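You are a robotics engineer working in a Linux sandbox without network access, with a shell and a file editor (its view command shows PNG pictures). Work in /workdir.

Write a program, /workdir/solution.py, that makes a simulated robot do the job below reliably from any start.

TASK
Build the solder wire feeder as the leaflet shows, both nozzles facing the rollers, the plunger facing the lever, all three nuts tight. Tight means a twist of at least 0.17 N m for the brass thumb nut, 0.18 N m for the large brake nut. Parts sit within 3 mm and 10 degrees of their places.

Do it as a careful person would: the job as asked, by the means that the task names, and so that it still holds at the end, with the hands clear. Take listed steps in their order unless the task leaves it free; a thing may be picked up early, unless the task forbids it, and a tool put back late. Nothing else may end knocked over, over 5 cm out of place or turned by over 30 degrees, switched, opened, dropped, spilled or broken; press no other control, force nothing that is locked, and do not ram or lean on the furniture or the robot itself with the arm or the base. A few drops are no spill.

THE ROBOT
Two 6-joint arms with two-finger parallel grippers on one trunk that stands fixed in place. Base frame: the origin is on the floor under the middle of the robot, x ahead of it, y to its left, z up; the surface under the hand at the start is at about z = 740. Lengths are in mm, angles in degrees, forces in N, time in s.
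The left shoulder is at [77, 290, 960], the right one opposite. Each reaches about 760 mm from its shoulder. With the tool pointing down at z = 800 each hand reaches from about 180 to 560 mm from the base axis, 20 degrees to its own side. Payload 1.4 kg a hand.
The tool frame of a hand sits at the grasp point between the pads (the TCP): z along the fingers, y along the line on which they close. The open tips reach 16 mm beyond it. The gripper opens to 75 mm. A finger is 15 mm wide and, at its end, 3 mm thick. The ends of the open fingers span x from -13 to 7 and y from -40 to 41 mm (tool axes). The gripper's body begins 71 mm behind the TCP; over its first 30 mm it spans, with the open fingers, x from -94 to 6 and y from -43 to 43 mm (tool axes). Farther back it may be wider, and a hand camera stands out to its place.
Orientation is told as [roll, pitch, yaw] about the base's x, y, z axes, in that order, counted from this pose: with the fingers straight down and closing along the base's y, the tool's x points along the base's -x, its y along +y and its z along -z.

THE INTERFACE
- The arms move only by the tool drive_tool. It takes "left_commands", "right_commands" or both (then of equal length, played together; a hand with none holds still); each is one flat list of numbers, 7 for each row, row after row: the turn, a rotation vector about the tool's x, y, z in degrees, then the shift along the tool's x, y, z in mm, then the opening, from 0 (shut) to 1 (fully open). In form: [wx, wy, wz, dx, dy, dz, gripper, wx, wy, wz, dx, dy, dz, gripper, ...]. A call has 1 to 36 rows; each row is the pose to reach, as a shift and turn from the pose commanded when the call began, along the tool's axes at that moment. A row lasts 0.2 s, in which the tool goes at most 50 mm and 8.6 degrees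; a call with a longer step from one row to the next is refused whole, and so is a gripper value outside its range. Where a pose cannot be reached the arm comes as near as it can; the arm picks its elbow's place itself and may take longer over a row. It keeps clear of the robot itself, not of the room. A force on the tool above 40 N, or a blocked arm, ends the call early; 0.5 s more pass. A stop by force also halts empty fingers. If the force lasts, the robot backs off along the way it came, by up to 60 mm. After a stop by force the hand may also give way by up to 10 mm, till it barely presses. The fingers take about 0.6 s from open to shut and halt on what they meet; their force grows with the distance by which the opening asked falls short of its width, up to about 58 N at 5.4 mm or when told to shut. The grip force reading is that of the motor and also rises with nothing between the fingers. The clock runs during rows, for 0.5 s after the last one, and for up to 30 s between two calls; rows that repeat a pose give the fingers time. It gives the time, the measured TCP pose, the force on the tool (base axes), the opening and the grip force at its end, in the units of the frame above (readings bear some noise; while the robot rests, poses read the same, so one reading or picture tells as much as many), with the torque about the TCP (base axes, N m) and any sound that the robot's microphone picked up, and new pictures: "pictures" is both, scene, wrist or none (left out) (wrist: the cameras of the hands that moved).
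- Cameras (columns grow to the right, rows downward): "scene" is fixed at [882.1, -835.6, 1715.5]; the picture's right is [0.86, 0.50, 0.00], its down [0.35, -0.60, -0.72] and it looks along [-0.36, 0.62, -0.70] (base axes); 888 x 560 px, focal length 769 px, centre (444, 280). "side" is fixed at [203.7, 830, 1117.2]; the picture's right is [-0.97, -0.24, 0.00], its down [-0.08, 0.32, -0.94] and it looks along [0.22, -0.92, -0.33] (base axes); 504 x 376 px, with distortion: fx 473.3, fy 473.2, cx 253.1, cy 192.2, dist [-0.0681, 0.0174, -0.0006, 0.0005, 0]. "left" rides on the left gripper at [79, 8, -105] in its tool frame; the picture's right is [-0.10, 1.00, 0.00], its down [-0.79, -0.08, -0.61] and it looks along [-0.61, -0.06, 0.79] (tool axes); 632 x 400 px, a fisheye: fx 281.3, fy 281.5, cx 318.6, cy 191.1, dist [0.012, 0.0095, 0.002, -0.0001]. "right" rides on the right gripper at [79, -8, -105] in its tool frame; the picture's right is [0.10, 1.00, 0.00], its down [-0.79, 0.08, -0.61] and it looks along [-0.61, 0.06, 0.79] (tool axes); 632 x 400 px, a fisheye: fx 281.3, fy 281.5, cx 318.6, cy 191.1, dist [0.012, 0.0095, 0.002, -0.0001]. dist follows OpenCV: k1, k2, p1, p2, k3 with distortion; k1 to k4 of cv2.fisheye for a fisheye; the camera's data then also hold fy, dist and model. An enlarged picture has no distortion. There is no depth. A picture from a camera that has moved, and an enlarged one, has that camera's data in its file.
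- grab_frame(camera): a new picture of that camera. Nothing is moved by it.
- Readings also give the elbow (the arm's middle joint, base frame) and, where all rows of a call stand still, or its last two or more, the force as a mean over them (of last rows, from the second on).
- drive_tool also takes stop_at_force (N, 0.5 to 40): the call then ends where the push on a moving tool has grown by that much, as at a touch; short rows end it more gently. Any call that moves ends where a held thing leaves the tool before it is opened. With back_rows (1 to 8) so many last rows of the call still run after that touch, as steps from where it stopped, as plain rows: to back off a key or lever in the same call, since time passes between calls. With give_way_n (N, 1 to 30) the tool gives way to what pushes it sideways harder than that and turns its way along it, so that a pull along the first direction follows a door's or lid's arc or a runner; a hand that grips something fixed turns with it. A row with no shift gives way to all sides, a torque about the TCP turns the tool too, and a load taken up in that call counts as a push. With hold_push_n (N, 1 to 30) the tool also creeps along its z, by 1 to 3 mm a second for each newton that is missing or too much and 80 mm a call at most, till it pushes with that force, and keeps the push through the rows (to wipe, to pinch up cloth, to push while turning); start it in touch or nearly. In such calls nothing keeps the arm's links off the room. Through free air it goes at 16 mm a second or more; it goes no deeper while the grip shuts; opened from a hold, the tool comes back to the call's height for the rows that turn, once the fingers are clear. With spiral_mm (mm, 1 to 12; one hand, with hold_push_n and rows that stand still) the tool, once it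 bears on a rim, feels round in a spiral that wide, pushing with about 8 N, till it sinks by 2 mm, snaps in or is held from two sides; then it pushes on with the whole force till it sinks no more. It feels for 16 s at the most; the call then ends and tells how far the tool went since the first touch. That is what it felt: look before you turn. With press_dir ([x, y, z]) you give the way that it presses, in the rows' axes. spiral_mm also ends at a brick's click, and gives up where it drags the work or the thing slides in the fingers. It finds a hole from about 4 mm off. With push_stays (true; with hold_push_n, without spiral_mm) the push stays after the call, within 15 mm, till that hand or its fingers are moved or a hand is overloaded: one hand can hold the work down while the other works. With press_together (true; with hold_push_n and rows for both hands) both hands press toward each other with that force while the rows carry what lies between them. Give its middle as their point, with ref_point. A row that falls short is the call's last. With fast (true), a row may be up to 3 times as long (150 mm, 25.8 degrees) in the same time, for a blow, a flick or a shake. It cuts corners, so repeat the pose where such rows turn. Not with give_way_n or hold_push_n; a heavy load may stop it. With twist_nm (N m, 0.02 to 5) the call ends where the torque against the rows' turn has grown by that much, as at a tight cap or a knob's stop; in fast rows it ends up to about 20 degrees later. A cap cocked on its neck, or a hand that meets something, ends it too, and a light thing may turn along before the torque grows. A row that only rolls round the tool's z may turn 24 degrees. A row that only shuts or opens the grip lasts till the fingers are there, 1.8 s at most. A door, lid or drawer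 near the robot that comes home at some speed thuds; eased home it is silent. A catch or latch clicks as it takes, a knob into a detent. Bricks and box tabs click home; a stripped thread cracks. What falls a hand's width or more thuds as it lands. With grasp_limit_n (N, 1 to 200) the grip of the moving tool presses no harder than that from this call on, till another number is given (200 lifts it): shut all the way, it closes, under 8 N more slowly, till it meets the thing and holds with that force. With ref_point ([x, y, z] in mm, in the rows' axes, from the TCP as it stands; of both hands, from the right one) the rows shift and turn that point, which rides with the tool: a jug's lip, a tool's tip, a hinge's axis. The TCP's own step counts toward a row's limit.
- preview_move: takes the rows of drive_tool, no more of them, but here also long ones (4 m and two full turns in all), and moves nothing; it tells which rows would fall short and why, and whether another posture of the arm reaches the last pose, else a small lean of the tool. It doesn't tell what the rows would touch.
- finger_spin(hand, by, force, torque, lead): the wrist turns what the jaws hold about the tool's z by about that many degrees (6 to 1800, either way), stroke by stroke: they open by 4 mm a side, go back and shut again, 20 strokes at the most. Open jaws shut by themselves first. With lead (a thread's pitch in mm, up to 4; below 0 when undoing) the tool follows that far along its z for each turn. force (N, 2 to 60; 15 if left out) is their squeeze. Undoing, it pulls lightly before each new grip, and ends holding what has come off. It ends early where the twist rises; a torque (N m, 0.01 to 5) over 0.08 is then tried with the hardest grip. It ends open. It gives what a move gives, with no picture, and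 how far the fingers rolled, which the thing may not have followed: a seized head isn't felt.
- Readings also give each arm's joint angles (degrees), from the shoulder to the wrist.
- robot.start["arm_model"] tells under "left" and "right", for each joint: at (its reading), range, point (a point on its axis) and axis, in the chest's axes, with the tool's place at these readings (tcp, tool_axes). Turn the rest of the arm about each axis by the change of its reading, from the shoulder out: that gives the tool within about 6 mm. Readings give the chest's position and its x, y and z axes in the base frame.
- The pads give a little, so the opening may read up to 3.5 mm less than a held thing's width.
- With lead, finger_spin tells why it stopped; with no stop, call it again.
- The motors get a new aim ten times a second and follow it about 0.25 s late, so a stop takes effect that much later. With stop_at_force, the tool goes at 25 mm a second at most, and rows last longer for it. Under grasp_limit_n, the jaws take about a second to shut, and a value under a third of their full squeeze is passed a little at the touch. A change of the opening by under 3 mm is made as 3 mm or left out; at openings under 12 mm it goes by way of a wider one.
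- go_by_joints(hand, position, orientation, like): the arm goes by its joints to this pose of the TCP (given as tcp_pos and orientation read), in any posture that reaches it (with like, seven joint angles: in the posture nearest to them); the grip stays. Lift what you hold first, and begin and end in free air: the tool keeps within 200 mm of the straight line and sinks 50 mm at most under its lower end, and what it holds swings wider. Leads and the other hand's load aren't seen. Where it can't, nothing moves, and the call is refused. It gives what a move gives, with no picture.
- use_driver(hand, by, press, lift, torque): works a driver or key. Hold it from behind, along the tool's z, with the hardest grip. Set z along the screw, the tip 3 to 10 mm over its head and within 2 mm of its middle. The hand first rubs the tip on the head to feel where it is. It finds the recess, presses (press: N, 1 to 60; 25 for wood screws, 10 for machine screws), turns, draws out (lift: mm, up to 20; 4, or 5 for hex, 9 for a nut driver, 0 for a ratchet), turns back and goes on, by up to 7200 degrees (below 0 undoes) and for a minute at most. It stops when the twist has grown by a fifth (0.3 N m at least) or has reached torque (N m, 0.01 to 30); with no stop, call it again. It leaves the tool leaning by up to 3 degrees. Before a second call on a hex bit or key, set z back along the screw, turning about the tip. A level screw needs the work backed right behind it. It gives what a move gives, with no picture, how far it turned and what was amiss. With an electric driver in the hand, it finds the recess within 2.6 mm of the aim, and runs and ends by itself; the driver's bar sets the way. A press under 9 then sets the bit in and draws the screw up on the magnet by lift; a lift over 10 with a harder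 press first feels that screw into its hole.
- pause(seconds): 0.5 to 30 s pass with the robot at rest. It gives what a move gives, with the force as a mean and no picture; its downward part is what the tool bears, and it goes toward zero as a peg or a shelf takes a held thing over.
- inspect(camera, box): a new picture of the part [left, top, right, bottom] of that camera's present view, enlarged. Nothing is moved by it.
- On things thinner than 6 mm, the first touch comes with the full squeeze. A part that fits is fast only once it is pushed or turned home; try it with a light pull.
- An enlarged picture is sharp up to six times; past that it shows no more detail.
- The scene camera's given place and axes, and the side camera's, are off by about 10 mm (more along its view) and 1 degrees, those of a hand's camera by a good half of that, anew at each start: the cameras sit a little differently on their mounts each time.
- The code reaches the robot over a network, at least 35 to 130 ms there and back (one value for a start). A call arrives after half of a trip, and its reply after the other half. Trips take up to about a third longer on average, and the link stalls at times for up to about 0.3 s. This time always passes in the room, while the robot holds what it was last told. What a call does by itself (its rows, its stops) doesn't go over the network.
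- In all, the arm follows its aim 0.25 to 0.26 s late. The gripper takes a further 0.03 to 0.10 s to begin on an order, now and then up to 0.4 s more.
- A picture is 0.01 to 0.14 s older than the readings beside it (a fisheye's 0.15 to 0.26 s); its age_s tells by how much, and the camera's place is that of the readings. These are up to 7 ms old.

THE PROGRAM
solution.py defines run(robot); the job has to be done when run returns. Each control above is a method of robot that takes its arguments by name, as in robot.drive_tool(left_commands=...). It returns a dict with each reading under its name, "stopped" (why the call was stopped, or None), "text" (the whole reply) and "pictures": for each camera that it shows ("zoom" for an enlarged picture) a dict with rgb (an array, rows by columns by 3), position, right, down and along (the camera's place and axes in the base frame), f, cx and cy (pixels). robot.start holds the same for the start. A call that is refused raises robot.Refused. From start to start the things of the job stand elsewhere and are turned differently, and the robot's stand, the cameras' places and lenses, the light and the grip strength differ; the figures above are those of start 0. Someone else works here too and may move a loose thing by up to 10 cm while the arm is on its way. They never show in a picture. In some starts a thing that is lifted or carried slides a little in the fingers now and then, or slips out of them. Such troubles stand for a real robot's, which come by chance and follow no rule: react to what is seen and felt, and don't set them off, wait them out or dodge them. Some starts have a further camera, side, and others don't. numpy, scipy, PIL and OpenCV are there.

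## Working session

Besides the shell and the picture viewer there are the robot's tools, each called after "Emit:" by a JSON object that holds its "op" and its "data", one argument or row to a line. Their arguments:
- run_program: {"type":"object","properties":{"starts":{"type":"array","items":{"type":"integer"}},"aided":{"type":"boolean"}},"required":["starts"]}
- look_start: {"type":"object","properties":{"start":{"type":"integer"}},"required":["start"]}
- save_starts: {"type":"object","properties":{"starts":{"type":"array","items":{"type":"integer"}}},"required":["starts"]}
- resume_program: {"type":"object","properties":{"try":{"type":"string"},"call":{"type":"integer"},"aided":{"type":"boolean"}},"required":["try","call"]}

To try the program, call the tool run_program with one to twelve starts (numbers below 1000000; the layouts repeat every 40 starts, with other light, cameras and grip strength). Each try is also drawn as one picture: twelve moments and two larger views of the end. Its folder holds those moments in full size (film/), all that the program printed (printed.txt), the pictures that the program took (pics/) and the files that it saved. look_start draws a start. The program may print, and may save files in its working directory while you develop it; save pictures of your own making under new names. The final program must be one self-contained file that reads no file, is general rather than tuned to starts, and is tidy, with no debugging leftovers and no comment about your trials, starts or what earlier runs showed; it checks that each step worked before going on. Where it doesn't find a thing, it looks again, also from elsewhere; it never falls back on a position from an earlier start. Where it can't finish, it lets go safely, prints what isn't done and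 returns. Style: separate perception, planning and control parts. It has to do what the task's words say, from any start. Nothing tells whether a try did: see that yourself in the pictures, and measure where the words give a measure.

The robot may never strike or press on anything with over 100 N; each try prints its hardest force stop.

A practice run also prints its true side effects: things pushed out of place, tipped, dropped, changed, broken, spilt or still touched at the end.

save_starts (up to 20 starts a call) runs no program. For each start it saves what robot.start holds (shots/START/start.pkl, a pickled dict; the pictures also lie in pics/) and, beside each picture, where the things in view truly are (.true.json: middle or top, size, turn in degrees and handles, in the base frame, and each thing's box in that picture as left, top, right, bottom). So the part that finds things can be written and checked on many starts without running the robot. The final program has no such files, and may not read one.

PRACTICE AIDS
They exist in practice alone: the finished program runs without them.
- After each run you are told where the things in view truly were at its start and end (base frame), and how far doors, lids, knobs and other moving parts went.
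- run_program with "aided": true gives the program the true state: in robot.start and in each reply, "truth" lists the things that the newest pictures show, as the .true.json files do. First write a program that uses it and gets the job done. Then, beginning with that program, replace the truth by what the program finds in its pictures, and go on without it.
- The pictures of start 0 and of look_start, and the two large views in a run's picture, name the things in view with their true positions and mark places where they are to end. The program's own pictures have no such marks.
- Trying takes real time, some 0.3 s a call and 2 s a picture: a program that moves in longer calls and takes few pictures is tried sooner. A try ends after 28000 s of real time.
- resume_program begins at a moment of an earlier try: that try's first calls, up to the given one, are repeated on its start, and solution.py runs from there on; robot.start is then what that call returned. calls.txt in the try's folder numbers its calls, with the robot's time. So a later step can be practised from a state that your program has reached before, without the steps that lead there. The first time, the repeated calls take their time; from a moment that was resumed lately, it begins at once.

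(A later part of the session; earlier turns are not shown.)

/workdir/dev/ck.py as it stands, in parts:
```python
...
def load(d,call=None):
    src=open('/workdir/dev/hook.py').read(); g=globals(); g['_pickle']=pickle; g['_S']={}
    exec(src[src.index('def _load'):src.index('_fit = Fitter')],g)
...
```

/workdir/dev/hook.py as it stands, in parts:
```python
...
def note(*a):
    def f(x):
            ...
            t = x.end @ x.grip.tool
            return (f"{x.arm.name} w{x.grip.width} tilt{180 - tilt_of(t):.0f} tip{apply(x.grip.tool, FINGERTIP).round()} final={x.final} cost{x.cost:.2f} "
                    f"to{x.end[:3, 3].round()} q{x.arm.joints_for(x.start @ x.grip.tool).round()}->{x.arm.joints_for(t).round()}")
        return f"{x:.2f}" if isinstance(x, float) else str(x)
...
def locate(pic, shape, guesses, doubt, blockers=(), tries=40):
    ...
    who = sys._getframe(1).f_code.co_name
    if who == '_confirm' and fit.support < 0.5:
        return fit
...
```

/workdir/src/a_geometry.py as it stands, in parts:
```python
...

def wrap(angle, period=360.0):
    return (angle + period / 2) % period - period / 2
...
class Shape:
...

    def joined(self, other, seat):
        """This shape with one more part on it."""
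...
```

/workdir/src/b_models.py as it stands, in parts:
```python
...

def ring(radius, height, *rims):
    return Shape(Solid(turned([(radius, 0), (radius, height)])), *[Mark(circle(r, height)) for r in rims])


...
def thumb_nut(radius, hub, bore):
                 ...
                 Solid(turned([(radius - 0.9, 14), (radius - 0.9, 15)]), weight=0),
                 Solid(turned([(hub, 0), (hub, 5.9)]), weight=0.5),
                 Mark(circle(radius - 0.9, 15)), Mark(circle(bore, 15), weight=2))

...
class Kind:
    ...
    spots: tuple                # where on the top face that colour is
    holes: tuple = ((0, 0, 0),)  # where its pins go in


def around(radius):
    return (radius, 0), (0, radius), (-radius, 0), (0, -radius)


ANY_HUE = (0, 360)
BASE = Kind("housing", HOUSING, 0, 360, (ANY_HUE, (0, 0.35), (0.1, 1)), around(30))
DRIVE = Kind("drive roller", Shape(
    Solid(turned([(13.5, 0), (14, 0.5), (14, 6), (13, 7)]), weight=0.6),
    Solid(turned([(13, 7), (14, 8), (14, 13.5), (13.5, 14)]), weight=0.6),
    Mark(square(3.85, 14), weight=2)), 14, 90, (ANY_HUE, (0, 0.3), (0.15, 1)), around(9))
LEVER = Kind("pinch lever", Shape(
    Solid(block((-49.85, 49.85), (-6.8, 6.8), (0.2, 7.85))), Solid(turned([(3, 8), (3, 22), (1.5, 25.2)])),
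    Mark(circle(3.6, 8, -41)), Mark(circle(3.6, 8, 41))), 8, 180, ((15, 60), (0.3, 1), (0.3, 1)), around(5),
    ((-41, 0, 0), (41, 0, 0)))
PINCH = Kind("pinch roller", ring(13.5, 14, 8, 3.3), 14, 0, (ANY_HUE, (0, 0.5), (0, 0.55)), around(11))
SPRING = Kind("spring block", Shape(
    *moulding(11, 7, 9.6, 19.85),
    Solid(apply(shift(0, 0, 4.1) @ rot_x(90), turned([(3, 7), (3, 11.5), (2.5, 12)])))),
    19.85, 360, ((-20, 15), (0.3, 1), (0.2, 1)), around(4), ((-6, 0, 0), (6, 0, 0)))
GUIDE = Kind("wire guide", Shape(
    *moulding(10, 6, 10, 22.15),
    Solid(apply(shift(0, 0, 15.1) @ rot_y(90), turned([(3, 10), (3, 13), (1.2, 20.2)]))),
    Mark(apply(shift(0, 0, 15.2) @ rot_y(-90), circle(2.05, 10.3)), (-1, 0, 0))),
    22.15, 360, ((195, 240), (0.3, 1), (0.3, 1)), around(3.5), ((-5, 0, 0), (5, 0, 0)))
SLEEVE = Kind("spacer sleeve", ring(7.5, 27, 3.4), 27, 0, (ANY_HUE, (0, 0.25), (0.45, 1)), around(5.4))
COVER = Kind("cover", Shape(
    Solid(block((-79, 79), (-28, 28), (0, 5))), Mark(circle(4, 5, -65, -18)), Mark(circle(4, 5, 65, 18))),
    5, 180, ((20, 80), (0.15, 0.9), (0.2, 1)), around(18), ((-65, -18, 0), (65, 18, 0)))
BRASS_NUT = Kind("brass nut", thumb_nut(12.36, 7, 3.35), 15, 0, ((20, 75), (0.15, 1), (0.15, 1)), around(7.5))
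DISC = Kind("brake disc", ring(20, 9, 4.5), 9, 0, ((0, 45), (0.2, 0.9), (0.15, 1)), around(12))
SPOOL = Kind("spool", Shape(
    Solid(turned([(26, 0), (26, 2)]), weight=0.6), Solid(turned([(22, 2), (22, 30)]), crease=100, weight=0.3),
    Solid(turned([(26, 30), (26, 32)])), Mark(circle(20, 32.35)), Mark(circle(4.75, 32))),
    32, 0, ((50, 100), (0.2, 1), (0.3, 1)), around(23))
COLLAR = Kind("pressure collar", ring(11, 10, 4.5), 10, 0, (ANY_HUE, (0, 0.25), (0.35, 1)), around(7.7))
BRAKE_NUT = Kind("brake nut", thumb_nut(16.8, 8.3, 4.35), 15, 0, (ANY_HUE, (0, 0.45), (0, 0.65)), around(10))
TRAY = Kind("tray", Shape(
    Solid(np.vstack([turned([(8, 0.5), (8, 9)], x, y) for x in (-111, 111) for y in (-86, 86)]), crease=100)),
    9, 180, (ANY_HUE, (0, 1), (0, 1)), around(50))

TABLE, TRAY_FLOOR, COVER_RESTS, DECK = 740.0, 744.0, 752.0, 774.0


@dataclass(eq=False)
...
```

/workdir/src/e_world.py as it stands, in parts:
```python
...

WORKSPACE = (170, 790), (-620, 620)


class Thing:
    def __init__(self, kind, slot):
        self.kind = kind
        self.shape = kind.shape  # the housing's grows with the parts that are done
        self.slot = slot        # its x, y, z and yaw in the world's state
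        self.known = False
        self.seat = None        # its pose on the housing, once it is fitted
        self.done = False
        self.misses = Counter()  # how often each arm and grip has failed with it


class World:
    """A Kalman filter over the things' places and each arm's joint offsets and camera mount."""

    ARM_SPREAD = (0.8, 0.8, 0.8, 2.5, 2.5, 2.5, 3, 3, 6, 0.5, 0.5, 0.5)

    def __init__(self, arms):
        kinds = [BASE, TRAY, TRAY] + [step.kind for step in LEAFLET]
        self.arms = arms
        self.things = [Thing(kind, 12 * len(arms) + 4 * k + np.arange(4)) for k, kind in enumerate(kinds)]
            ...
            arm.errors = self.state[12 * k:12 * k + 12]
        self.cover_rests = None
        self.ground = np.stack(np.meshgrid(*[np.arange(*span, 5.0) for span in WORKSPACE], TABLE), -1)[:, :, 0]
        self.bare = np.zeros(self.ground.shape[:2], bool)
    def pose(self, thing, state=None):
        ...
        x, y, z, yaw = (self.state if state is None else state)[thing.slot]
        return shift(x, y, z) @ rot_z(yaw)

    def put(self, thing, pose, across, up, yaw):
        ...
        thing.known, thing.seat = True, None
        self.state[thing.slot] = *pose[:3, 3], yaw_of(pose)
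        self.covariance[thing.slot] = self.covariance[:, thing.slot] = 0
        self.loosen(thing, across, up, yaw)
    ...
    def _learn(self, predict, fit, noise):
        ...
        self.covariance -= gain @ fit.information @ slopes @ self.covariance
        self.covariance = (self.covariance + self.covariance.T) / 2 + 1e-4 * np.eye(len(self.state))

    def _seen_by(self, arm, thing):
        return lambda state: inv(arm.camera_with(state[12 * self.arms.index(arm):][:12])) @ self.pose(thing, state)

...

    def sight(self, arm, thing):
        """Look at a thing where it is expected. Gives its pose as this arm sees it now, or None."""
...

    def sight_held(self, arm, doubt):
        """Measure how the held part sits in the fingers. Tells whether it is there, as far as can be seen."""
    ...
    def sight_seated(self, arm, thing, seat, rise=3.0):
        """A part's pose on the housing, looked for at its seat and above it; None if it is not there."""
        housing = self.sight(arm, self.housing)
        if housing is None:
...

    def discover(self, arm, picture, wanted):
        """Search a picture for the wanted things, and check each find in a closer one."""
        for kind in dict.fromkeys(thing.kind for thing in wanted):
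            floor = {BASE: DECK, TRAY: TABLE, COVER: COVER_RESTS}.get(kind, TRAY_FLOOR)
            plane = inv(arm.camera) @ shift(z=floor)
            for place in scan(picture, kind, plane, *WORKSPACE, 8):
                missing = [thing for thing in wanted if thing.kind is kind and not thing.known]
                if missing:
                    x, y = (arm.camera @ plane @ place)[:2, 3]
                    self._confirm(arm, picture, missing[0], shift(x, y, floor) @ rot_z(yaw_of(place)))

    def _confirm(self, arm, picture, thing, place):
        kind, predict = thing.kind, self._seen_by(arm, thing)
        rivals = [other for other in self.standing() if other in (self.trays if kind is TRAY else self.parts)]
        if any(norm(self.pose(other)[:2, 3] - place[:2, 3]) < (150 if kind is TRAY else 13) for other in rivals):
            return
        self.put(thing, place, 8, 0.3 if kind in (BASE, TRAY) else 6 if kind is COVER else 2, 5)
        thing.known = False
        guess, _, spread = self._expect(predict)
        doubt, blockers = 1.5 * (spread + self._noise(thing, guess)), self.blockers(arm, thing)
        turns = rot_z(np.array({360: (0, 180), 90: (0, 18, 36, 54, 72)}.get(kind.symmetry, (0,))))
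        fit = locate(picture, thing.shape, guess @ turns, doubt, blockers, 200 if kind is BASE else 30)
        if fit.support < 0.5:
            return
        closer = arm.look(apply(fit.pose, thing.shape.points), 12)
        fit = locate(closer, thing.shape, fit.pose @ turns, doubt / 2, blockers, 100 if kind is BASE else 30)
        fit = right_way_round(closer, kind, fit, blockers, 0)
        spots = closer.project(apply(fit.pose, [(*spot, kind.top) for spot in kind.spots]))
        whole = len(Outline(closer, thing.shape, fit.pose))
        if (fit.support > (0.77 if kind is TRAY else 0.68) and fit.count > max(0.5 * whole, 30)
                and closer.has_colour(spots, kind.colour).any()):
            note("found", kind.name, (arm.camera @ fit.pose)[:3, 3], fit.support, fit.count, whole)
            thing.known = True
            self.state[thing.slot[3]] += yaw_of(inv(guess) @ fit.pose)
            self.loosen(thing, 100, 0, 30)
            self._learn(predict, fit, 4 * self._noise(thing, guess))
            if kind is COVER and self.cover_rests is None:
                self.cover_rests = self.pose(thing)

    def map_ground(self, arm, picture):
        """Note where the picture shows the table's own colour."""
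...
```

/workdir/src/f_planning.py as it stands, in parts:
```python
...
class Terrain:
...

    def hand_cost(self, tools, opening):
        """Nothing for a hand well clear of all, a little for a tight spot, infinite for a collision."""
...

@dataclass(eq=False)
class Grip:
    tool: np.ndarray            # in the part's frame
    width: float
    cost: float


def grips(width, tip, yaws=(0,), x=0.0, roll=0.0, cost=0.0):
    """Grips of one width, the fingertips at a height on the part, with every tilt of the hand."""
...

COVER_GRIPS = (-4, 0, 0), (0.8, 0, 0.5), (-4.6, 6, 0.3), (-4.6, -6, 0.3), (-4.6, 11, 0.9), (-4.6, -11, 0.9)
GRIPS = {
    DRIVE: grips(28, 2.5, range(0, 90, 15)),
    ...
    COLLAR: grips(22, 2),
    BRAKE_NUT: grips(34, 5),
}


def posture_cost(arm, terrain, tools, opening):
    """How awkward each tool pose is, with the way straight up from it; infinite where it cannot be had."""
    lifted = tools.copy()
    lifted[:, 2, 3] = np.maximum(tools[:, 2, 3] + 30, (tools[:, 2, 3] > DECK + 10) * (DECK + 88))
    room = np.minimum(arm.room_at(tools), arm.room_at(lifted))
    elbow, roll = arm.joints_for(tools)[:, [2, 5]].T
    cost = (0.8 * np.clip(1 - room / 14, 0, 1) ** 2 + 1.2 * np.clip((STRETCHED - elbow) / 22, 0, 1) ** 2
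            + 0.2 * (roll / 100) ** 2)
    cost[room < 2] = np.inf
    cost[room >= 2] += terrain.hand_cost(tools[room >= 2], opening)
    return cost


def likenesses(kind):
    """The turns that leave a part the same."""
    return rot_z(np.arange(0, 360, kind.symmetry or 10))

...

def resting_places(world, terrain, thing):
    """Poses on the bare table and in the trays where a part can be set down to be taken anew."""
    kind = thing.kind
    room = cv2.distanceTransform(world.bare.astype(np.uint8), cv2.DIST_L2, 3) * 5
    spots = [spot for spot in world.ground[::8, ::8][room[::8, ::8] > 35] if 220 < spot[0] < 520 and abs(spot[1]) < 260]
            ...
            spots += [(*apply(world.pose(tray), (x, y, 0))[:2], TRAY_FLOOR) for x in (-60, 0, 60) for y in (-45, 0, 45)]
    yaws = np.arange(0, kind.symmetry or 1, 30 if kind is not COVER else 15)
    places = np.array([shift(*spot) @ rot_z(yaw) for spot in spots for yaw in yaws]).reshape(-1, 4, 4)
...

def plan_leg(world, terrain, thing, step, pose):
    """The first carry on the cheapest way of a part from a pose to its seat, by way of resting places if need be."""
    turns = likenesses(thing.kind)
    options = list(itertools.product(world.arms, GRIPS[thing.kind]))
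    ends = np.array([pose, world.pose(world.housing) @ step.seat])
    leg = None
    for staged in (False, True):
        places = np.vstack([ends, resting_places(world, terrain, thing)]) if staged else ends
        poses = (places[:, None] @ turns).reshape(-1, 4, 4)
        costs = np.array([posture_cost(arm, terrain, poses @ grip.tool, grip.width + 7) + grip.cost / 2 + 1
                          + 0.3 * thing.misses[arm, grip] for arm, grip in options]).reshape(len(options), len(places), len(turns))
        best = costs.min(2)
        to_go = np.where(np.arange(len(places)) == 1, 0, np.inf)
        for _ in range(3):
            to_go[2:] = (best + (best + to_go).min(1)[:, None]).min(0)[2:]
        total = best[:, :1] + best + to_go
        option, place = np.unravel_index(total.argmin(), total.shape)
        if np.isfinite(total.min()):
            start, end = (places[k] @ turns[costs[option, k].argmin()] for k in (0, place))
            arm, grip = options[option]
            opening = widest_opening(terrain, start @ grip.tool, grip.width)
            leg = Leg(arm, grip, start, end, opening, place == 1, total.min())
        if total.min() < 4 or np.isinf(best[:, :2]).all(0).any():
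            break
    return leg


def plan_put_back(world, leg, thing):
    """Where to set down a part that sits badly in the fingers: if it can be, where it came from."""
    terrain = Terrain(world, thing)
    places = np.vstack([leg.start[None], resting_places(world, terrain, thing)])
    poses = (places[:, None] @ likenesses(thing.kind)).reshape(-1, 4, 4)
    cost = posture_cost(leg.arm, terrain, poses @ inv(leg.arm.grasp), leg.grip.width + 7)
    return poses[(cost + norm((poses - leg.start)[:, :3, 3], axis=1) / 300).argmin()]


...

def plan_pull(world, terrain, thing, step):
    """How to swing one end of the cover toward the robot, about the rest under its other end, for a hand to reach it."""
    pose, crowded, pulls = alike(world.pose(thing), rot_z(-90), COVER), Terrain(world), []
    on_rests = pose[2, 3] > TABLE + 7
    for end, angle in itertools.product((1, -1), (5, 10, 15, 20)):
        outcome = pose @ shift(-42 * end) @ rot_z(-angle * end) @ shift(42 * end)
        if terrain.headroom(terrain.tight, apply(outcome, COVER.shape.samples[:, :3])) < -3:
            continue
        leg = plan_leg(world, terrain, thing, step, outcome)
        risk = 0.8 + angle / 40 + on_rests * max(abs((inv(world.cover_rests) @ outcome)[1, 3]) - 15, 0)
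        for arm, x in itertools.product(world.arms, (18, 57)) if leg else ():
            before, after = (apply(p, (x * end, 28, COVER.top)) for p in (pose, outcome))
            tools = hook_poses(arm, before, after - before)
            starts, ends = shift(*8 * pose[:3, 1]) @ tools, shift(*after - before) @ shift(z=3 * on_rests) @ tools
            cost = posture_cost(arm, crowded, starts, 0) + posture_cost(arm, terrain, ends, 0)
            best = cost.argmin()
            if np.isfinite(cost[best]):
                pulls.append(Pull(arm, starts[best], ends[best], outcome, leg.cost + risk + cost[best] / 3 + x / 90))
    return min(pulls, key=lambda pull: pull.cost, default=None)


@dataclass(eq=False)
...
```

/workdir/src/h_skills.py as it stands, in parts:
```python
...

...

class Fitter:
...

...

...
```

```bash
cd /workdir; cp -r src src_025; cat > /tmp/e3.py <<'EOF'
import sys; sys.path.insert(0,'/workdir/dev')
from ed import *
# ---------------- geometry
sub(A,'''def wrap(angle''','''def levelled(pose, model=np.eye(4)):
    """A pose with its tilt replaced by that of a model."""
    return shift(*pose[:3, 3]) @ rot_z(yaw_of(pose @ inv(model))) @ make_pose(model, (0, 0, 0))


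def wrap(angle''')
span(H,'def upright(pose)','class Fitter','')
# ---------------- models
sub(B,'''def ring(radius, height, *rims):
    return Shape(Solid(turned([(radius, 0), (radius, height)])), *[Mark(circle(r, height)) for r in rims])
''','''def beneath(*lines):
    """Marks on a part's underside."""
    return [Mark(line, (0, 0, -1)) for line in lines]


def ring(radius, height, *rims):
    return Shape(Solid(turned([(radius, 0), (radius, height)])),
                 *[Mark(circle(r, height)) for r in rims], *beneath(*[circle(r, 0) for r in rims]))
''')
sub(B,'Mark(circle(bore, 15), weight=2))','Mark(circle(bore, 15), weight=2), *beneath(circle(bore, 0)))')
sub(B,'''    holes: tuple = ((0, 0, 0),)  # where its pins go in

''','''    holes: tuple = ((0, 0, 0),)  # where its pins go in
    falls: tuple = ()           # the turns after which it can lie still, other than upright

    @cached_property
    def lies(self):
        """Its poses at rest on a floor, with its middle over the origin; the upright one first."""
        poses = [fall @ shift(z=-self.top / 2) for fall in self.falls]
        return np.array([np.eye(4)] + [shift(z=-self.shape.lowest(pose)) @ pose for pose in poses])

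''')
sub(A,'''    def joined(self''','''    def lowest(self, pose):
        return apply(pose, self.points)[:, 2].min()

    def joined(self''')
span(B,'ANY_HUE = ','TRAY = Kind','''ANY_HUE = (0, 360)
ON_RIM, UPSIDE_DOWN = rot_y(90), rot_y(180)
BASE = Kind("housing", HOUSING, 0, 360, (ANY_HUE, (0, 0.35), (0.1, 1)), around(30))
DRIVE = Kind("drive roller", Shape(
    Solid(turned([(13.5, 0), (14, 0.5), (14, 6), (13, 7)]), weight=0.6),
    Solid(turned([(13, 7), (14, 8), (14, 13.5), (13.5, 14)]), weight=0.6),
    Mark(square(3.85, 14), weight=2), *beneath(square(3.85, 0))),
    14, 90, (ANY_HUE, (0, 0.3), (0.15, 1)), around(9), falls=(ON_RIM, ON_RIM @ rot_z(45)))
LEVER = Kind("pinch lever", Shape(
    Solid(block((-49.85, 49.85), (-6.8, 6.8), (0.2, 7.85))), Solid(turned([(3, 8), (3, 22), (1.5, 25.2)])),
    Mark(circle(3.6, 8, -41)), Mark(circle(3.6, 8, 41)), *beneath(circle(3.6, 0.1, -41), circle(3.6, 0.1, 41))),
    8, 180, ((15, 60), (0.3, 1), (0.3, 1)), around(5), ((-41, 0, 0), (41, 0, 0)), (rot_x(90),))
PINCH = Kind("pinch roller", ring(13.5, 14, 8, 3.3), 14, 0, (ANY_HUE, (0, 0.5), (0, 0.55)), around(11), falls=(ON_RIM,))
SPRING = Kind("spring block", Shape(
    *moulding(11, 7, 9.6, 19.85), *beneath(circle(2.6, 0, -6), circle(2.6, 0, 6)),
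    Solid(apply(shift(0, 0, 4.1) @ rot_x(90), turned([(3, 7), (3, 11.5), (2.5, 12)])))),
    19.85, 360, ((-20, 15), (0.3, 1), (0.2, 1)), around(4), ((-6, 0, 0), (6, 0, 0)),
    (rot_x(-90), rot_x(111), rot_y(90), rot_y(-90), UPSIDE_DOWN))
GUIDE = Kind("wire guide", Shape(
    *moulding(10, 6, 10, 22.15), *beneath(circle(2.6, 0, -5), circle(2.6, 0, 5)),
    Solid(apply(shift(0, 0, 15.1) @ rot_y(90), turned([(3, 10), (3, 13), (1.2, 20.2)]))),
    Mark(apply(shift(0, 0, 15.2) @ rot_y(-90), circle(2.05, 10.3)), (-1, 0, 0))),
    22.15, 360, ((195, 240), (0.3, 1), (0.3, 1)), around(3.5), ((-5, 0, 0), (5, 0, 0)),
    (rot_x(90), rot_x(-90), rot_y(-90), rot_y(54), UPSIDE_DOWN))
SLEEVE = Kind("spacer sleeve", ring(7.5, 27, 3.4), 27, 0, (ANY_HUE, (0, 0.25), (0.45, 1)), around(5.4), falls=(ON_RIM,))
COVER = Kind("cover", Shape(
    Solid(block((-79, 79), (-28, 28), (0, 5))), Mark(circle(4, 5, -65, -18)), Mark(circle(4, 5, 65, 18))),
    5, 180, ((20, 80), (0.15, 0.9), (0.2, 1)), around(18), ((-65, -18, 0), (65, 18, 0)))
BRASS_NUT = Kind("brass nut", thumb_nut(12.36, 7, 3.35), 15, 0, ((20, 75), (0.15, 1), (0.15, 1)), around(7.5),
                 falls=(rot_y(48), ON_RIM, UPSIDE_DOWN))
DISC = Kind("brake disc", ring(20, 9, 4.5), 9, 0, ((0, 45), (0.2, 0.9), (0.15, 1)), around(12), falls=(ON_RIM,))
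SPOOL = Kind("spool", Shape(
    Solid(turned([(26, 0), (26, 2)]), weight=0.6), Solid(turned([(22, 2), (22, 30)]), crease=100, weight=0.3),
    Solid(turned([(26, 30), (26, 32)])), Mark(circle(20, 32.35)), Mark(circle(4.75, 32)), *beneath(circle(4.75, 0))),
    32, 0, ((50, 100), (0.2, 1), (0.3, 1)), around(23), falls=(ON_RIM,))
COLLAR = Kind("pressure collar", ring(11, 10, 4.5), 10, 0, (ANY_HUE, (0, 0.25), (0.35, 1)), around(7.7), falls=(ON_RIM,))
BRAKE_NUT = Kind("brake nut", thumb_nut(16.8, 8.3, 4.35), 15, 0, (ANY_HUE, (0, 0.45), (0, 0.65)), around(10),
                 falls=(ON_RIM, UPSIDE_DOWN))
''')
sub(B,'Solid(turned([(hub, 0), (hub, 5.9)]), weight=0.5),','Solid(turned([(hub, 0), (hub, 5.9)]), weight=0.5), Mark(circle(radius - 0.4, 5.9), (0, 0, -1), 0.3),')
# ---------------- edges
span(D,'    best, scores, poses = np.argmax',None,'''    best = np.argmax(scores, axis=0)
    return [shift(*grid[k, 0]) @ rot_z(yaws[best[k]]) for k in peaks(grid, np.max(scores, axis=0), max(8, reach / 4))]


def scan_fallen(picture, kind, plane):
    """Places on a plane, best first, where a part of a kind matches the picture, whichever way it lies."""
    poses = (rot_z(np.arange(0, 360, 15))[:, None] @ kind.lies).reshape(-1, 4, 4)
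    tile = lattice((-30, 30), (-30, 30), 1.5)
    probes = 0.7 * apply(poses[::7], kind.shape.points[::17]).reshape(-1, 3)[::5]
    grids, scores = [tile[:1]], [np.zeros(1)]
    for middle in lattice(*WORKSPACE, 60)[:, 0]:
        if not picture.shows(picture.project(apply(plane, middle))):
            continue
        grid = middle + tile
        grid = grid[picture.has_colour(picture.project(apply(plane, grid + probes)), kind.colour).mean(1) > 0.1]
        best = np.zeros(len(grid))
        for pose in poses if len(grid) else ():
            outline = Outline(picture, kind.shape, plane @ shift(*middle) @ pose, spacing=1, most=40)
            pixels = picture.project(apply(plane, grid + apply(pose, outline.points)))
            gap = norm(picture.nearest_edge(pixels, outline.along) - pixels, axis=2)
            best = np.maximum(best, np.exp(-0.5 * (gap / 2) ** 2).sum(1) / 40)
        grids.append(grid)
        scores.append(best)
    grid = np.vstack(grids)
    return [shift(*grid[k, 0]) for k in peaks(grid, np.concatenate(scores), 12)]
''')
sub(D,'''def scan(picture, kind, plane, xs, ys, count):''','''def lattice(xs, ys, step):
    return np.stack(np.meshgrid(np.arange(*xs, step), np.arange(*ys, step), 0.0), -1).reshape(-1, 1, 3)


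def peaks(grid, scores, apart):
    """The indices of the best few points of a grid, some way apart."""
    found = []
    while len(found) < 8 and scores.max() > 0.35:
        found.append(scores.argmax())
        scores[norm(grid[:, 0] - grid[found[-1]], axis=1) < apart] = 0
    return found


def scan(picture, kind, plane):''')
sub(D,'''    grid = np.stack(np.meshgrid(np.arange(*xs, step), np.arange(*ys, step), 0.0), -1).reshape(-1, 1, 3)
    spots''','''    grid = lattice(*WORKSPACE, step)
    spots''')
sub(E,'WORKSPACE = (170, 790), (-620, 620)\n\n\n','')
sub(B,'TABLE, TRAY_FLOOR,','WORKSPACE = (170, 790), (-620, 620)\nTABLE, TRAY_FLOOR,')
# ---------------- world
span(E,'class Thing:','class World','''class Thing:
    def __init__(self, kind, slot):
        self.kind = kind
        self.shape = kind.shape     # the housing's grows with the parts that are done
        self.slot = slot            # of its x, y, z and yaw in the world's state
        self.lie = np.eye(4)        # how it is tilted, after that yaw
        self.seat = None            # its pose on the housing, once it is fitted
        self.known = self.moved = self.done = False
        self.misses = Counter()     # how often each arm and grip has failed with it

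    def lose(self):
        self.known, self.moved, self.seat = False, True, None

    @property
    def may_have_fallen(self):
        return self.moved and len(self.kind.falls) > 0


''')
sub(E,'return shift(x, y, z) @ rot_z(yaw)\n','return shift(x, y, z) @ rot_z(yaw) @ thing.lie\n')
sub(E,'''        self.state[thing.slot] = *pose[:3, 3], yaw_of(pose)
''','''        thing.lie = inv(levelled(pose)) @ pose if tilt_of(pose) > 4 else np.eye(4)
        self.state[thing.slot] = *pose[:3, 3], yaw_of(pose)
''')
sub(E,'''1e-4 * np.eye(len(self.state))
''','''1e-4 * np.eye(len(self.state))
        if self.cover.known and not self.cover.moved:
            self.cover_rests = self.pose(self.cover)
''')
sub(E,'''        self.cover_rests = None
''','''        self.cover, self.cover_rests = self.things[kinds.index(COVER)], None
''')
span(E,'    def sight(self','    def sight_held','''    def sight_housing(self, arm):
        """Look at the housing where it is expected. Gives its pose as this arm sees it now, or None."""
        housing, picture = self.housing, None
        predict = self._seen_by(arm, housing)
        for across, yaw, tries, enough in ((0.2, 0.1, 8, 0.72), (6, 4, 200, 0.6)):
            self.loosen(housing, across, 0, yaw)
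            guess, _, spread = self._expect(predict)
            picture = picture or arm.look(apply(guess, housing.shape.points), 22)
            noise = self._noise(housing, guess)
            fit = locate(picture, housing.shape, [guess], 2 * (spread + noise), self.blockers(arm, housing), tries)
            if fit.support > enough and fit.count > 40:
                self._learn(predict, fit, noise)
                return arm.camera @ fit.pose
        return None

    def sight(self, arm, part):
        """Look at a loose part where it is expected. Gives its pose as this arm sees it now, or None."""
        predict, blockers, fit = self._seen_by(arm, part), self.blockers(arm, part), None
        self.loosen(part, 1, 0, 2)
        guess, _, spread = self._expect(predict)
        picture, noise = arm.look(apply(guess, part.shape.points), 22), self._noise(part, guess)
        for widening, tries in (((0, 0, 0, 0), 20), ((7, 1, 0, 17), 150), ((7, 4, 9, 10), 500)):
            doubt = 2 * (spread + noise) + carried(spread_of(*widening), part.lie)
            other = locate(picture, part.shape, [guess], doubt, blockers, tries)
            if tilt_of(part.lie) < 20:
                other = right_way_round(picture, part.kind, other, blockers, 12)
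            if fit is None or other.support > fit.support + 0.04 and other.evidence > fit.evidence:
                fit = other
            if fit.support > 0.84:
                break
        if fit.support < 0.66 or fit.count < 40:
            return None
        seen, expected = arm.camera @ fit.pose, self.pose(part)
        if tilt_of(seen @ inv(expected)) < 5:
            seen = levelled(seen, expected)
        if norm(to_twist(inv(expected) @ seen)) > 5:
            self.put(part, seen, 10, 3, 10)
        self._learn(predict, fit, noise)
        return seen

''')
span(E,'    def discover(','    def map_ground','''    def discover(self, arm, picture, wanted):
        """Search a picture for the wanted things, and check each find in a closer one."""
        for kind in dict.fromkeys(thing.kind for thing in wanted):
            missing = [thing for thing in wanted if thing.kind is kind]
            fallen = missing[0].may_have_fallen
            for floor in [{BASE: DECK, TRAY: TABLE, COVER: COVER_RESTS}.get(kind, TRAY_FLOOR)] + [DECK] * fallen:
                plane = inv(arm.camera) @ shift(z=floor)
                for place in (scan_fallen if fallen else scan)(picture, kind, plane) if missing else ():
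                    place = shift(z=floor) @ place
                    if missing and self._is_vacant(kind, place) and self._confirm(arm, picture, missing[0], place):
                        missing.pop(0)

    def _is_vacant(self, kind, place):
        if kind is not BASE and place[2, 3] == DECK:
            if (np.abs(apply(inv(self.pose(self.housing)), place[:3, 3])) > HOUSING.points.max(0)).any():
                return False
        rivals = [other for other in (self.trays if kind is TRAY else self.parts) if other.known]
        return all(norm((self.pose(other) - place)[:2, 3]) > (150 if kind is TRAY else 13) for other in rivals)

    def _confirm(self, arm, picture, thing, place):
        """Tell whether a thing is at a place; if so, note how it lies."""
        kind, predict, blockers = thing.kind, self._seen_by(arm, thing), self.blockers(arm, thing)
        up = {BASE: 0.3, TRAY: 0.3, COVER: 6}.get(kind, 2)
        self.put(thing, place, 2 if thing.may_have_fallen else 8, up, 5)
        thing.known = False
        guess, _, spread = self._expect(predict)
        noise, may_lean = self._noise(thing, guess), kind is COVER and thing.moved
        doubt = 1.5 * (spread + noise) + spread_of(0, 0, 9 * may_lean, 0)
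        fit, lie = identify(picture, thing, guess, doubt, blockers)
        if fit.support < 0.5:
            return False
        closer = arm.look(apply(fit.pose, thing.shape.points), 12)
        fit, lie = identify(closer, thing, fit.pose @ inv(lie), doubt / 2, blockers)
        spots = closer.project(apply(fit.pose, [(*spot, z) for spot in kind.spots for z in {kind.top, lie[2, 3] or kind.top}]))
        whole = len(Outline(closer, thing.shape, fit.pose))
        if (fit.support < (0.77 if kind is TRAY else 0.68) or fit.count < max(0.5 * whole, 30)
                or not closer.has_colour(spots, kind.colour).any()):
            return False
        seen = arm.camera @ fit.pose
        note("found", kind.name, seen[:3, 3], seen[2, :3], fit.support, fit.count, whole)
        self.put(thing, seen if may_lean else shift(*place[:3, 3]) @ rot_z(yaw_of(seen @ inv(lie))) @ lie, 100, up, 30)
        self._learn(predict, fit, 4 * noise)
        return True

''')
sub(E,'''class World:''','''def identify(picture, thing, place, doubt, blockers):
    """The best fit of a thing over a place on the floor, and that one of its kind's lies which it has."""
    kind, found = thing.kind, []
    yaws = {360: (0, 180), 90: range(0, 90, 18)}.get(kind.symmetry, (0,))
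    lies, tries = kind.lies[:1], 300 if kind in (BASE, COVER) else 30
    if thing.may_have_fallen:
        lies, yaws, tries = kind.lies, range(0, 360, 18), 12
    for lie in lies:
        fit = locate(picture, thing.shape, place @ rot_z(np.array(yaws)) @ lie, carried(doubt, lie), blockers, tries)
        found.append((fit if found else right_way_round(picture, kind, fit, blockers, 0), lie))
    note("    lies", np.array([fit.evidence for fit, _ in found]).round()) if len(found) > 1 else 0
    best = max(found, key=lambda item: item[0].evidence)
    return best if best[0].evidence > 1.1 * found[0][0].evidence else found[0]


class World:''')
sub(E,'housing = self.sight(arm, self.housing)','housing = self.sight_housing(arm)')
sub(H,'else world.sight(arm, world.housing)','else world.sight_housing(arm)')
sub(H,'                world.sight(arm, world.housing)','                world.sight_housing(arm)')
sub(H,'''self.world.sight(arm, self.world.housing)
        if housing is None:
            self.world.housing.known = False''','''self.world.sight_housing(arm)
        if housing is None:
            self.world.housing.lose()''')
# ---------------- planning
sub(F,'''    width: float
    cost: float

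''','''    width: float
    cost: float
    release: np.ndarray = None  # of a grip for turning a part over: the tool, in the part's frame at rest, as it lets go

''')
span(F,'COVER_GRIPS =','GRIPS = {','''def turning_grips(width, height, axes=np.eye(4)):
    """Grips from all round a line through a part: the y of axes, at a height.

    Near the table the hand tilts by less than a quarter turn, so a part is let go with a lean and settles by itself.
    """
    def tool(side, angle):
        return shift(z=height) @ axes @ pointing(side, angle) @ shift(*-FINGERTIP) @ shift(z=1.2)

    return [Grip(tool(side, face + tilt), width, 1 + abs(lean) / 12, tool(side, face + tilt + lean))
            for side in (0, 180) for face in range(0, 360, 90) for tilt, lean in ((0, 0), (22, 0), (-33, -12), (45, 12))]


# Height of the fingertips' middle on the cover, roll about its length, cost.
COVER_GRIPS = [(-4, 0, 0), (0.8, 0, 0.5)] + [
    (tip, side * roll, cost) for side in (1, -1)
    for tip, roll, cost in ((-4.6, 6, 0.3), (-4.6, 11, 0.9), (-1.2, 6, 1.5), (-3.7, 11, 1.7), (-6.3, 16, 2))]
''')
sub(F,'''    BRAKE_NUT: grips(34, 5),
}
''','''    BRAKE_NUT: grips(34, 5),
}
TURNING_GRIPS = {
    DRIVE: turning_grips(28, 7) + turning_grips(28, 7, rot_z(45)),
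    LEVER: turning_grips(6, 15, rot_z(90)),
    SPRING: turning_grips(14, 14) + turning_grips(22, 10, rot_z(90)) + turning_grips(20, 10, rot_x(90)),
    PINCH: turning_grips(27, 7),
    GUIDE: turning_grips(12, 11) + turning_grips(22, 11, rot_x(90)),
    SLEEVE: turning_grips(15, 13.5) + turning_grips(27, 13.5, rot_x(90)),
    COVER: [],
    BRASS_NUT: turning_grips(25, 9.5),
    DISC: turning_grips(40, 5.5),
    SPOOL: turning_grips(52, 27),
    COLLAR: turning_grips(22, 5.5),
    BRAKE_NUT: turning_grips(34, 9.5),
}
''')
span(F,'def posture_cost','def likenesses','''def posture_cost(arm, terrain, tools, opening):
    """How awkward each tool pose is, with the way straight up from it; infinite where it cannot be had."""
    costs, steep = np.full(len(tools), np.inf), tools[:, 2, 2] < -0.55
    tools, lifted = tools[steep], tools[steep]
    lifted[:, 2, 3] = np.maximum(tools[:, 2, 3] + 30, (tools[:, 2, 3] > DECK + 10) * (DECK + 88))
    room = np.minimum(arm.room_at(tools), arm.room_at(lifted))
    elbow, roll = arm.joints_for(tools)[:, [2, 5]].T
    cost = (0.8 * np.clip(1 - room / 14, 0, 1) ** 2 + 1.2 * np.clip((STRETCHED - elbow) / 22, 0, 1) ** 2
            + 0.2 * (roll / 100) ** 2)
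    cost[room < 2] = np.inf
    cost[room >= 2] += terrain.hand_cost(tools[room >= 2], opening)
    costs[steep] = cost
    return costs


''')
span(F,'    yaws = np.arange(0, kind.symmetry or 1','@dataclass(eq=False)\nclass Leg','''    yaws = np.arange(0, 360 if fallen else kind.symmetry or 1, 15 if kind is COVER else 30)
    places = np.array([shift(*spot) @ rot_z(yaw) for spot in spots for yaw in yaws]).reshape(-1, 4, 4)
    size = np.maximum(kind.shape.points[:, :2].max(0), fallen * 18) + 8
    floor = np.array(list(itertools.product(*[np.linspace(-s, s, int(s / 4) + 2) for s in size], [1.0])))
    places = places[terrain.headroom(terrain.roomy, apply(places, floor)) > 0]
    return (places[:, None] @ kind.lies).reshape(-1, 4, 4) if fallen else places


''')
sub(F,'''def resting_places(world, terrain, thing):
    """Poses on the bare table and in the trays where a part can be set down to be taken anew."""
    kind = thing.kind
''','''def resting_places(world, terrain, kind, fallen):
    """Poses on the bare table and in the trays where a part can be set down to be taken anew."""
''')
span(F,'def plan_leg(','def plan_put_back','''def plan_leg(world, terrain, thing, step, pose):
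    """The first carry on the cheapest way of a part from a pose to its seat, by way of resting places if need be."""
    kind, turns, fallen, leg = thing.kind, likenesses(thing.kind), tilt_of(pose) > FALLEN, None
    options = list(itertools.product(world.arms, GRIPS[kind] + TURNING_GRIPS[kind] * fallen))

    def costs_at(places, arm, grip, tool):
        cost = posture_cost(arm, terrain, (places[:, None] @ (turns @ tool)).reshape(-1, 4, 4), grip.width + 7)
        return cost.reshape(len(places), -1) + 1 + grip.cost / 2 + 0.3 * thing.misses[arm, grip]

    places = np.array([pose, world.pose(world.housing) @ step.seat])
    for staged in (False, True):
        if staged:
            places = np.vstack([places, resting_places(world, terrain, kind, fallen)])
        take = np.array([costs_at(places, arm, grip, grip.tool).min(1) for arm, grip in options])
        leave = take.copy()
        for row, (arm, grip) in zip(leave, options):
            if grip.release is not None:
                row[:], row[1] = costs_at(places, arm, grip, grip.release).min(1), np.inf
        to_go = np.where(np.arange(len(places)) == 1, 0, np.inf)
        for _ in range(5):
            to_go[2:] = (take + (leave + to_go).min(1)[:, None]).min(0)[2:]
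        total = take[:, :1] + leave + to_go
        option, place = np.unravel_index(total.argmin(), total.shape)
        if np.isfinite(total.min()):
            arm, grip = options[option]
            start, end = (places[k] @ turns[costs_at(places[[k]], arm, grip, tool).argmin()]
                          for k, tool in ((0, grip.tool), (place, grip.lean @ grip.tool)))
            opening = widest_opening(terrain, start @ grip.tool, grip.width)
            leg = Leg(arm, grip, start, end, opening, place == 1, total.min())
        if total.min() < 4 or np.isinf(take[:, :2]).all(0).any():
            break
    return leg


''')
sub(F,'''as it lets go

''','''as it lets go

    @property
    def lean(self):
        """The part's pose as it is let go, from its pose at rest."""
        return np.eye(4) if self.release is None else self.release @ inv(self.tool)

''')
sub(F,'resting_places(world, terrain, thing)])\n    poses','resting_places(world, terrain, thing.kind, tilt_of(leg.start) > FALLEN)])\n    poses')
sub(F,'TILTS =','FALLEN = 30                 # tilt beyond which a part has to be stood up again\nTILTS =')
span(F,'def plan_pull(','    return min(pulls','''def plan_pull(world, terrain, thing, step):
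    """How to swing one end of the cover toward the robot, about the rest under its other end, for a hand to reach it."""
    pose, crowded, pulls = alike(world.pose(thing), rot_z(-90), COVER), Terrain(world), []
    on_rests = COVER.shape.lowest(pose) > TABLE + 6
    for end, angle in itertools.product((1, -1), range(5, 31, 5)):
        pivot = apply(pose, (-42 * end, 0, 0))
        outcome = shift(*pivot) @ rot_z(-angle * end) @ shift(*-pivot) @ pose
        if terrain.headroom(terrain.tight, apply(outcome, COVER.shape.samples[:, :3]) * (1, 1, 0)) < -COVER_RESTS - 3:
            continue
        leg = plan_leg(world, terrain, thing, step, outcome)
        risk = 0.8 + angle / 40 + on_rests * max(abs((inv(world.cover_rests) @ outcome)[1, 3]) - 15, 0)
        before, after = (apply(p, (64 * end, 28, COVER.top)) for p in (pose, outcome))
        for arm in world.arms if leg else ():
            tools = hook_poses(arm, before, after - before)
            starts = shift(*8 * levelled(pose)[:3, 1]) @ tools
            ends = shift(*after - before) @ shift(z=3 * on_rests) @ tools
            cost = posture_cost(arm, crowded, starts, 0) + posture_cost(arm, terrain, ends, 0)
            best = cost.argmin()
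            if np.isfinite(cost[best]):
                pulls.append(Pull(arm, starts[best], ends[best], outcome, leg.cost + risk + cost[best] / 3))
''')
# ---------------- skills
span(H,'    def find_again','    def reach_down','''    def find_again(self, arm, thing, expected):
        """A part's pose as the arm sees it now, if it still lies where the plan has it."""
        seen = self.world.sight(arm, thing)
        if seen is None:
            thing.lose()
            raise Setback(f"the {thing.kind.name} is not where it was")
        seen = alike(seen, expected, thing.kind)
        if norm(to_twist(inv(expected) @ seen)) > 14 or tilt_of(seen @ inv(expected)) > 5:
            raise Setback(f"the {thing.kind.name} does not lie as expected")
        return seen

''')
span(H,'    def pull(','    def pick(','''    def pull(self, pull, thing):
        """Hook the cover by its far edge and draw it nearer, unless the close view calls for a new plan."""
        arm, expected = pull.arm, self.world.pose(thing)
        self.use(arm)
        arm.travel(shift(z=30) @ pull.start, jaws=0)
        offset = shift(*(self.find_again(arm, thing, expected) - expected)[:3, 3])
        if norm((self.world.pose(thing) - expected)[:3, 3]) > 4:
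            return
        thing.moved = True
        self.reach_down(arm, offset @ pull.start, 10)
        note("hook", to_twist(inv(arm.tool) @ offset @ pull.start))
        arm.glide(offset @ pull.end, pace=2, free=False)
        note("hook end", (arm.tool - offset @ pull.end)[:3, 3])
        self.world.put(thing, pull.outcome, 4, 1, 6)
        arm.glide(shift(*0.2 * (pull.start - pull.end)[:3, 3]) @ shift(z=6) @ arm.tool, shift(z=30) @ arm.tool, pace=4)
        if self.world.sight(arm, thing) is None:
            thing.lose()
        note("pulled", to_twist(inv(pull.outcome) @ alike(self.world.pose(thing), pull.outcome, COVER)))

''')
sub(H,'''        grasp = inv(arm.tool) @ seen
''','''        grasp, thing.moved = inv(arm.tool) @ seen, True
''')
span(H,'    def set_down(','    # ----- fitting','''    def set_down(self, arm, pose, lean=np.eye(4)):
        """Put the held part down so that it comes to rest at a pose; with a lean, it settles the last of the way."""
        shape = arm.held.shape
        release = shift(z=shape.lowest(pose) - shape.lowest(pose @ lean)) @ pose @ lean
        arm.travel(shift(z=20) @ release @ inv(arm.grasp))
        self.world.sight_held(arm, SAME_GRASP)
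        arm.glide(shift(z=-2.5) @ release @ inv(arm.grasp), pace=3, free=False)
        note("set down", to_twist(inv(release) @ arm.tool @ arm.grasp), arm.force)
        self.world.put(arm.held, pose, 2, 1, 2)
        self.let_go(arm, 12)

''')
sub(H,'''            thing.seat, thing.known = None, False
''','''            self.world.put(thing, self.world.pose(thing), 1, 1, 1)
            thing.lose()
''')
sub(H,'''                thing.known = False
            self.let_go(arm)''','''                thing.lose()
            self.let_go(arm)''')
sub(H,'''                        thing.known = False
''','''                        thing.lose()
''')
sub(H,'self.set_down(leg.arm, leg.end)','self.set_down(leg.arm, leg.end, leg.grip.lean)')
sub(H,'for _ in range(10):','for _ in range(16):')
sub(H,'pull and (pull.arm.name, pull.cost, yaw_of(inv(world.pose(thing)) @ pull.outcome), pull.arm.joints_for(pull.start)))','*((pull.arm.name, pull.cost, wrap(yaw_of(inv(world.pose(thing)) @ pull.outcome), 180), pull.arm.joints_for(pull.start).round()) if pull else ()))')
sub(K,'''f"to{x.end[:3, 3].round()}''','''f"up{x.start[2, :3].round(1)}>{x.end[2, :3].round(1)} " * bool(x.start[2, 2] < 1) + f"to{x.end[:3, 3].round()}''')
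sub(K,'''cost{x.cost:.2f} "
''','''cost{x.cost:.2f} " +
''')
sub(K,"if who == '_confirm' and fit.support < 0.5:","if who == 'identify' and fit.support < 0.6:")
EOF
python3 /tmp/e3.py && dev/build.sh
```

```text
built 2015 lines
```

```bash
cd /workdir; cat > /tmp/e4.py <<'EOF'
import sys; sys.path.insert(0,'/workdir/dev')
from ed import *
sub(E,'for z in {kind.top, lie[2, 3] or kind.top}]))','for z in (kind.top, kind.top / 2)]))')
sub(F,'''    def hand_cost(self''','''    def raised(self, shape, pose):
        """A pose, lifted out of the floor where it was seen too low."""
        cells = self._cells(apply(pose, shape.points))
        return shift(z=max(self.tight[cells[:, 1], cells[:, 0]].min() - shape.lowest(pose), 0)) @ pose

    def hand_cost(self''')
sub(F,'places = np.array([pose, world','places = np.array([terrain.raised(kind.shape, pose), world')
EOF
python3 /tmp/e4.py && dev/build.sh; cd dev; cat > t5.py <<'EOF'
from fv import *
ims=[]
for s,n in ((122,159),(127,165),(127,166),(143,161),(158,193),(122,157),(121,170),(143,158)):
    r=fits(f'025_start{s}')[n]; p=pic_of(r); out=[]
    for wd,tries in (((0,0,0,0),20),((7,1,0,17),150),((7,4,9,10),500)):
        t=time.time(); f=locate(p,COVER.shape,r['guesses'],r['doubt']+spread_of(*wd),r['bl'],tries); out.append(f'{f.support:.2f}/{f.evidence:.0f}')
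    print(s,n,out,to_twist(inv(r['guesses'][0])@f.pose),round(time.time()-t,1))
EOF
python3 t5.py
```

```text
built 2020 lines
122 159 ['0.29/-223', '0.29/-229', '0.98/420'] [ 0.53 -3.66  0.08 16.61  2.56  1.35] 0.2
127 165 ['0.75/160', '0.75/162', '0.96/304'] [-1.16 -4.99  0.32 11.82 -4.57 -4.89] 0.2
127 166 ['0.39/-92', '0.39/-92', '0.98/394'] [ 0.86 -0.59 -4.78 12.23 -3.78  0.03] 0.1
143 161 ['0.54/31', '0.53/23', '0.98/421'] [ 3.56 -1.12 -0.84 12.83  3.58  6.2 ] 0.1
158 193 ['0.15/-248', '0.39/-82', '0.38/-99'] [  7.46 -15.48  -1.77   2.73  -2.95  18.11] 0.1
122 157 ['0.97/345', '0.97/347', '0.98/349'] [ 6.07 -1.07  1.84  0.46  0.01 15.29] 0.2
121 170 ['0.62/89', '0.96/370', '0.96/368'] [16.1  -0.52 -2.65 -0.14 -0.48 14.41] 0.2
143 158 ['0.20/-229', '0.98/347', '0.98/347'] [-3.07 11.33  1.09 -0.1  -0.28 15.96] 0.1
```

```bash
cd /workdir; python3 - <<'EOF'
import sys; sys.path.insert(0,'/workdir/dev')
from ed import *
sub(E,'((7, 4, 9, 10), 500)','((9, 4, 9, 14), 2000)')
EOF
cd dev; cat > t6.py <<'EOF'
from plan40 import *
rng=np.random.default_rng(int(sys.argv[1]))
w=setup(int(sys.argv[1])); seen=set()
for th,step in zip(w.parts,LEAFLET):
    p0=w.pose(th)
    if th.kind not in seen:
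      seen.add(th.kind); line=th.kind.name+': '
      for lie in th.kind.lies[1:]:
        w.put(th,p0@rot_z(rng.uniform(0,360) if th.kind is not LEVER else 0)@lie,1,1,1); t0=time.time(); s=''
        for n in range(7):
            leg=plan_leg(w,Terrain(w,th),th,step,w.pose(th))
            if leg is None: s+='NONE'; break
            s+=f"{leg.arm.name[0]}{180-tilt_of(leg.start@leg.grip.tool):.0f}/{180-tilt_of(leg.end@leg.grip.lean@leg.grip.tool):.0f}({tilt_of(leg.end):.0f})"
            if leg.final: break
            s+='>'; w.put(th,leg.end,1,1,1)
        line+=f'[{tilt_of(lie):.0f}: {s} {time.time()-t0:.0f}s] '
      print(line,flush=True)
    th.seat=step.seat
EOF
(python3 t6.py 2 > /tmp/p0.txt 2>&1 & python3 t6.py 19 > /tmp/p1.txt 2>&1; wait; cat /tmp/p0.txt /tmp/p1.txt)
```

```text
Traceback (most recent call last):
  File "/workdir/dev/t6.py", line 11, in <module>
    leg=plan_leg(w,Terrain(w,th),th,step,w.pose(th))
  File "/workdir/src/f_planning.py", line 221, in plan_leg
    options = list(itertools.product(world.arms, GRIPS[kind] + TURNING_GRIPS[kind] * fallen))
                                                               ~~~~~~~~~~~~~~~~~~~~^~~~~~~~
TypeError: can't multiply sequence by non-int of type 'numpy.bool'
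Traceback (most recent call last):
  File "/workdir/dev/t6.py", line 11, in <module>
    leg=plan_leg(w,Terrain(w,th),th,step,w.pose(th))
  File "/workdir/src/f_planning.py", line 221, in plan_leg
    options = list(itertools.product(world.arms, GRIPS[kind] + TURNING_GRIPS[kind] * fallen))
                                                               ~~~~~~~~~~~~~~~~~~~~^~~~~~~~
TypeError: can't multiply sequence by non-int of type 'numpy.bool'
```

```bash
cd /workdir; sed -i 's/GRIPS\[kind\] + TURNING_GRIPS\[kind\] \* fallen/GRIPS[kind] + (TURNING_GRIPS[kind] if fallen else [])/' src/f_planning.py; cd dev; (python3 t6.py 2 > /tmp/p0.txt 2>&1 & python3 t6.py 19 > /tmp/p1.txt 2>&1; wait; cat /tmp/p0.txt /tmp/p1.txt)
```

```text
Still running in the background as job /tmp/bash_jobs.1000/06e2db4f2d5d (pid 6921).
```

```bash
cat /tmp/p0.txt /tmp/p1.txt; kill -- -$(cat /tmp/bash_jobs.1000/06e2db4f2d5d/pid)
```

```text
drive roller: [90: r0/0(90)>r33/45(0)>l30/30(0) 33s] [90: r0/0(90)>r33/45(0)>l30/30(0) 34s] 
pinch lever: [90: r45/33(0)>l20/20(0) 7s] 
spring block: [90: r0/0(90)>r33/45(0)>l20/20(0) 17s] [111: r43/43(111)>r12/45(180)>l33/45(90)>r45/33(0)>l20/20(0) 34s] [90: r0/0(90)>r33/45(0)>l20/20(0) 16s] [90: r0/0(90)>l45/33(0)>l20/20(0) 14s] [180: r45/33(90)>l45/33(0)>l20/20(0) 15s] 
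pinch roller: [90: r46/33(0)>l20/20(0) 40s] 
wire guide: [90: r0/0(90)>l33/55(54)>r34/20(0) 11s] [90: r0/0(90)>r33/55(54)>r34/20(0) 13s] [90: r0/0(90)>l45/33(0)>r20/20(0) 13s] [54: r36/36(54)>r34/20(0) 7s] [180: r0/0(180)>r33/45(90)>l33/45(0)>r20/20(0) 23s] 
spacer sleeve: [90: r46/33(0)>r20/20(0) 60s] 
cover: 
drive roller: [90: l45/33(0)>l10/10(0) 8s] [90: r45/33(0)>r10/10(0) 5s] 
pinch lever: [90: r45/33(0)>l20/20(0) 2s] 
spring block: [90: r0/0(90)>r33/45(0)>l10/10(0) 6s] [111: r12/45(180)>l33/45(90)>r45/33(0)>l10/10(0) 9s] [90: r0/0(90)>r33/45(0)>l10/10(0) 6s] [90: r22/22(90)>l45/33(0)>l10/10(0) 9s] [180: r45/33(90)>r33/45(0)>l10/10(0) 9s] 
pinch roller: [90: r34/45(0)>l10/10(0) 16s] 
wire guide: [90: r0/0(90)>r33/55(54)>r34/20(0) 6s] [90: r22/22(90)>l33/55(54)>r44/10(0) 7s] [90: l45/33(0)>r10/10(0) 4s] [54: r44/10(0) 0s] [180: r33/45(90)>l33/45(0)>r10/10(0) 7s] 
spacer sleeve: [90: l45/33(0)>l10/10(0) 26s] 
cover: 
brass nut: [48: l8/46(0) 0s] [90: l30/46(48)>r38/10(0) 37s] [180: l45/34(90)>r24/32(48)>r48/0(0) 79s] 
brake disc: [90: l20/30(90)>l44/46(0) 17s] 
spool: [90: l46/33(0)>l10/10(0) 15s] 
pressure collar: [90: l30/20(90)>l48/33(0)>l10/10(0) 39s] 
brake nut: [90: l44/46(0) 0s] [180: l33/48(90)>r44/46(0) 32s] 
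```

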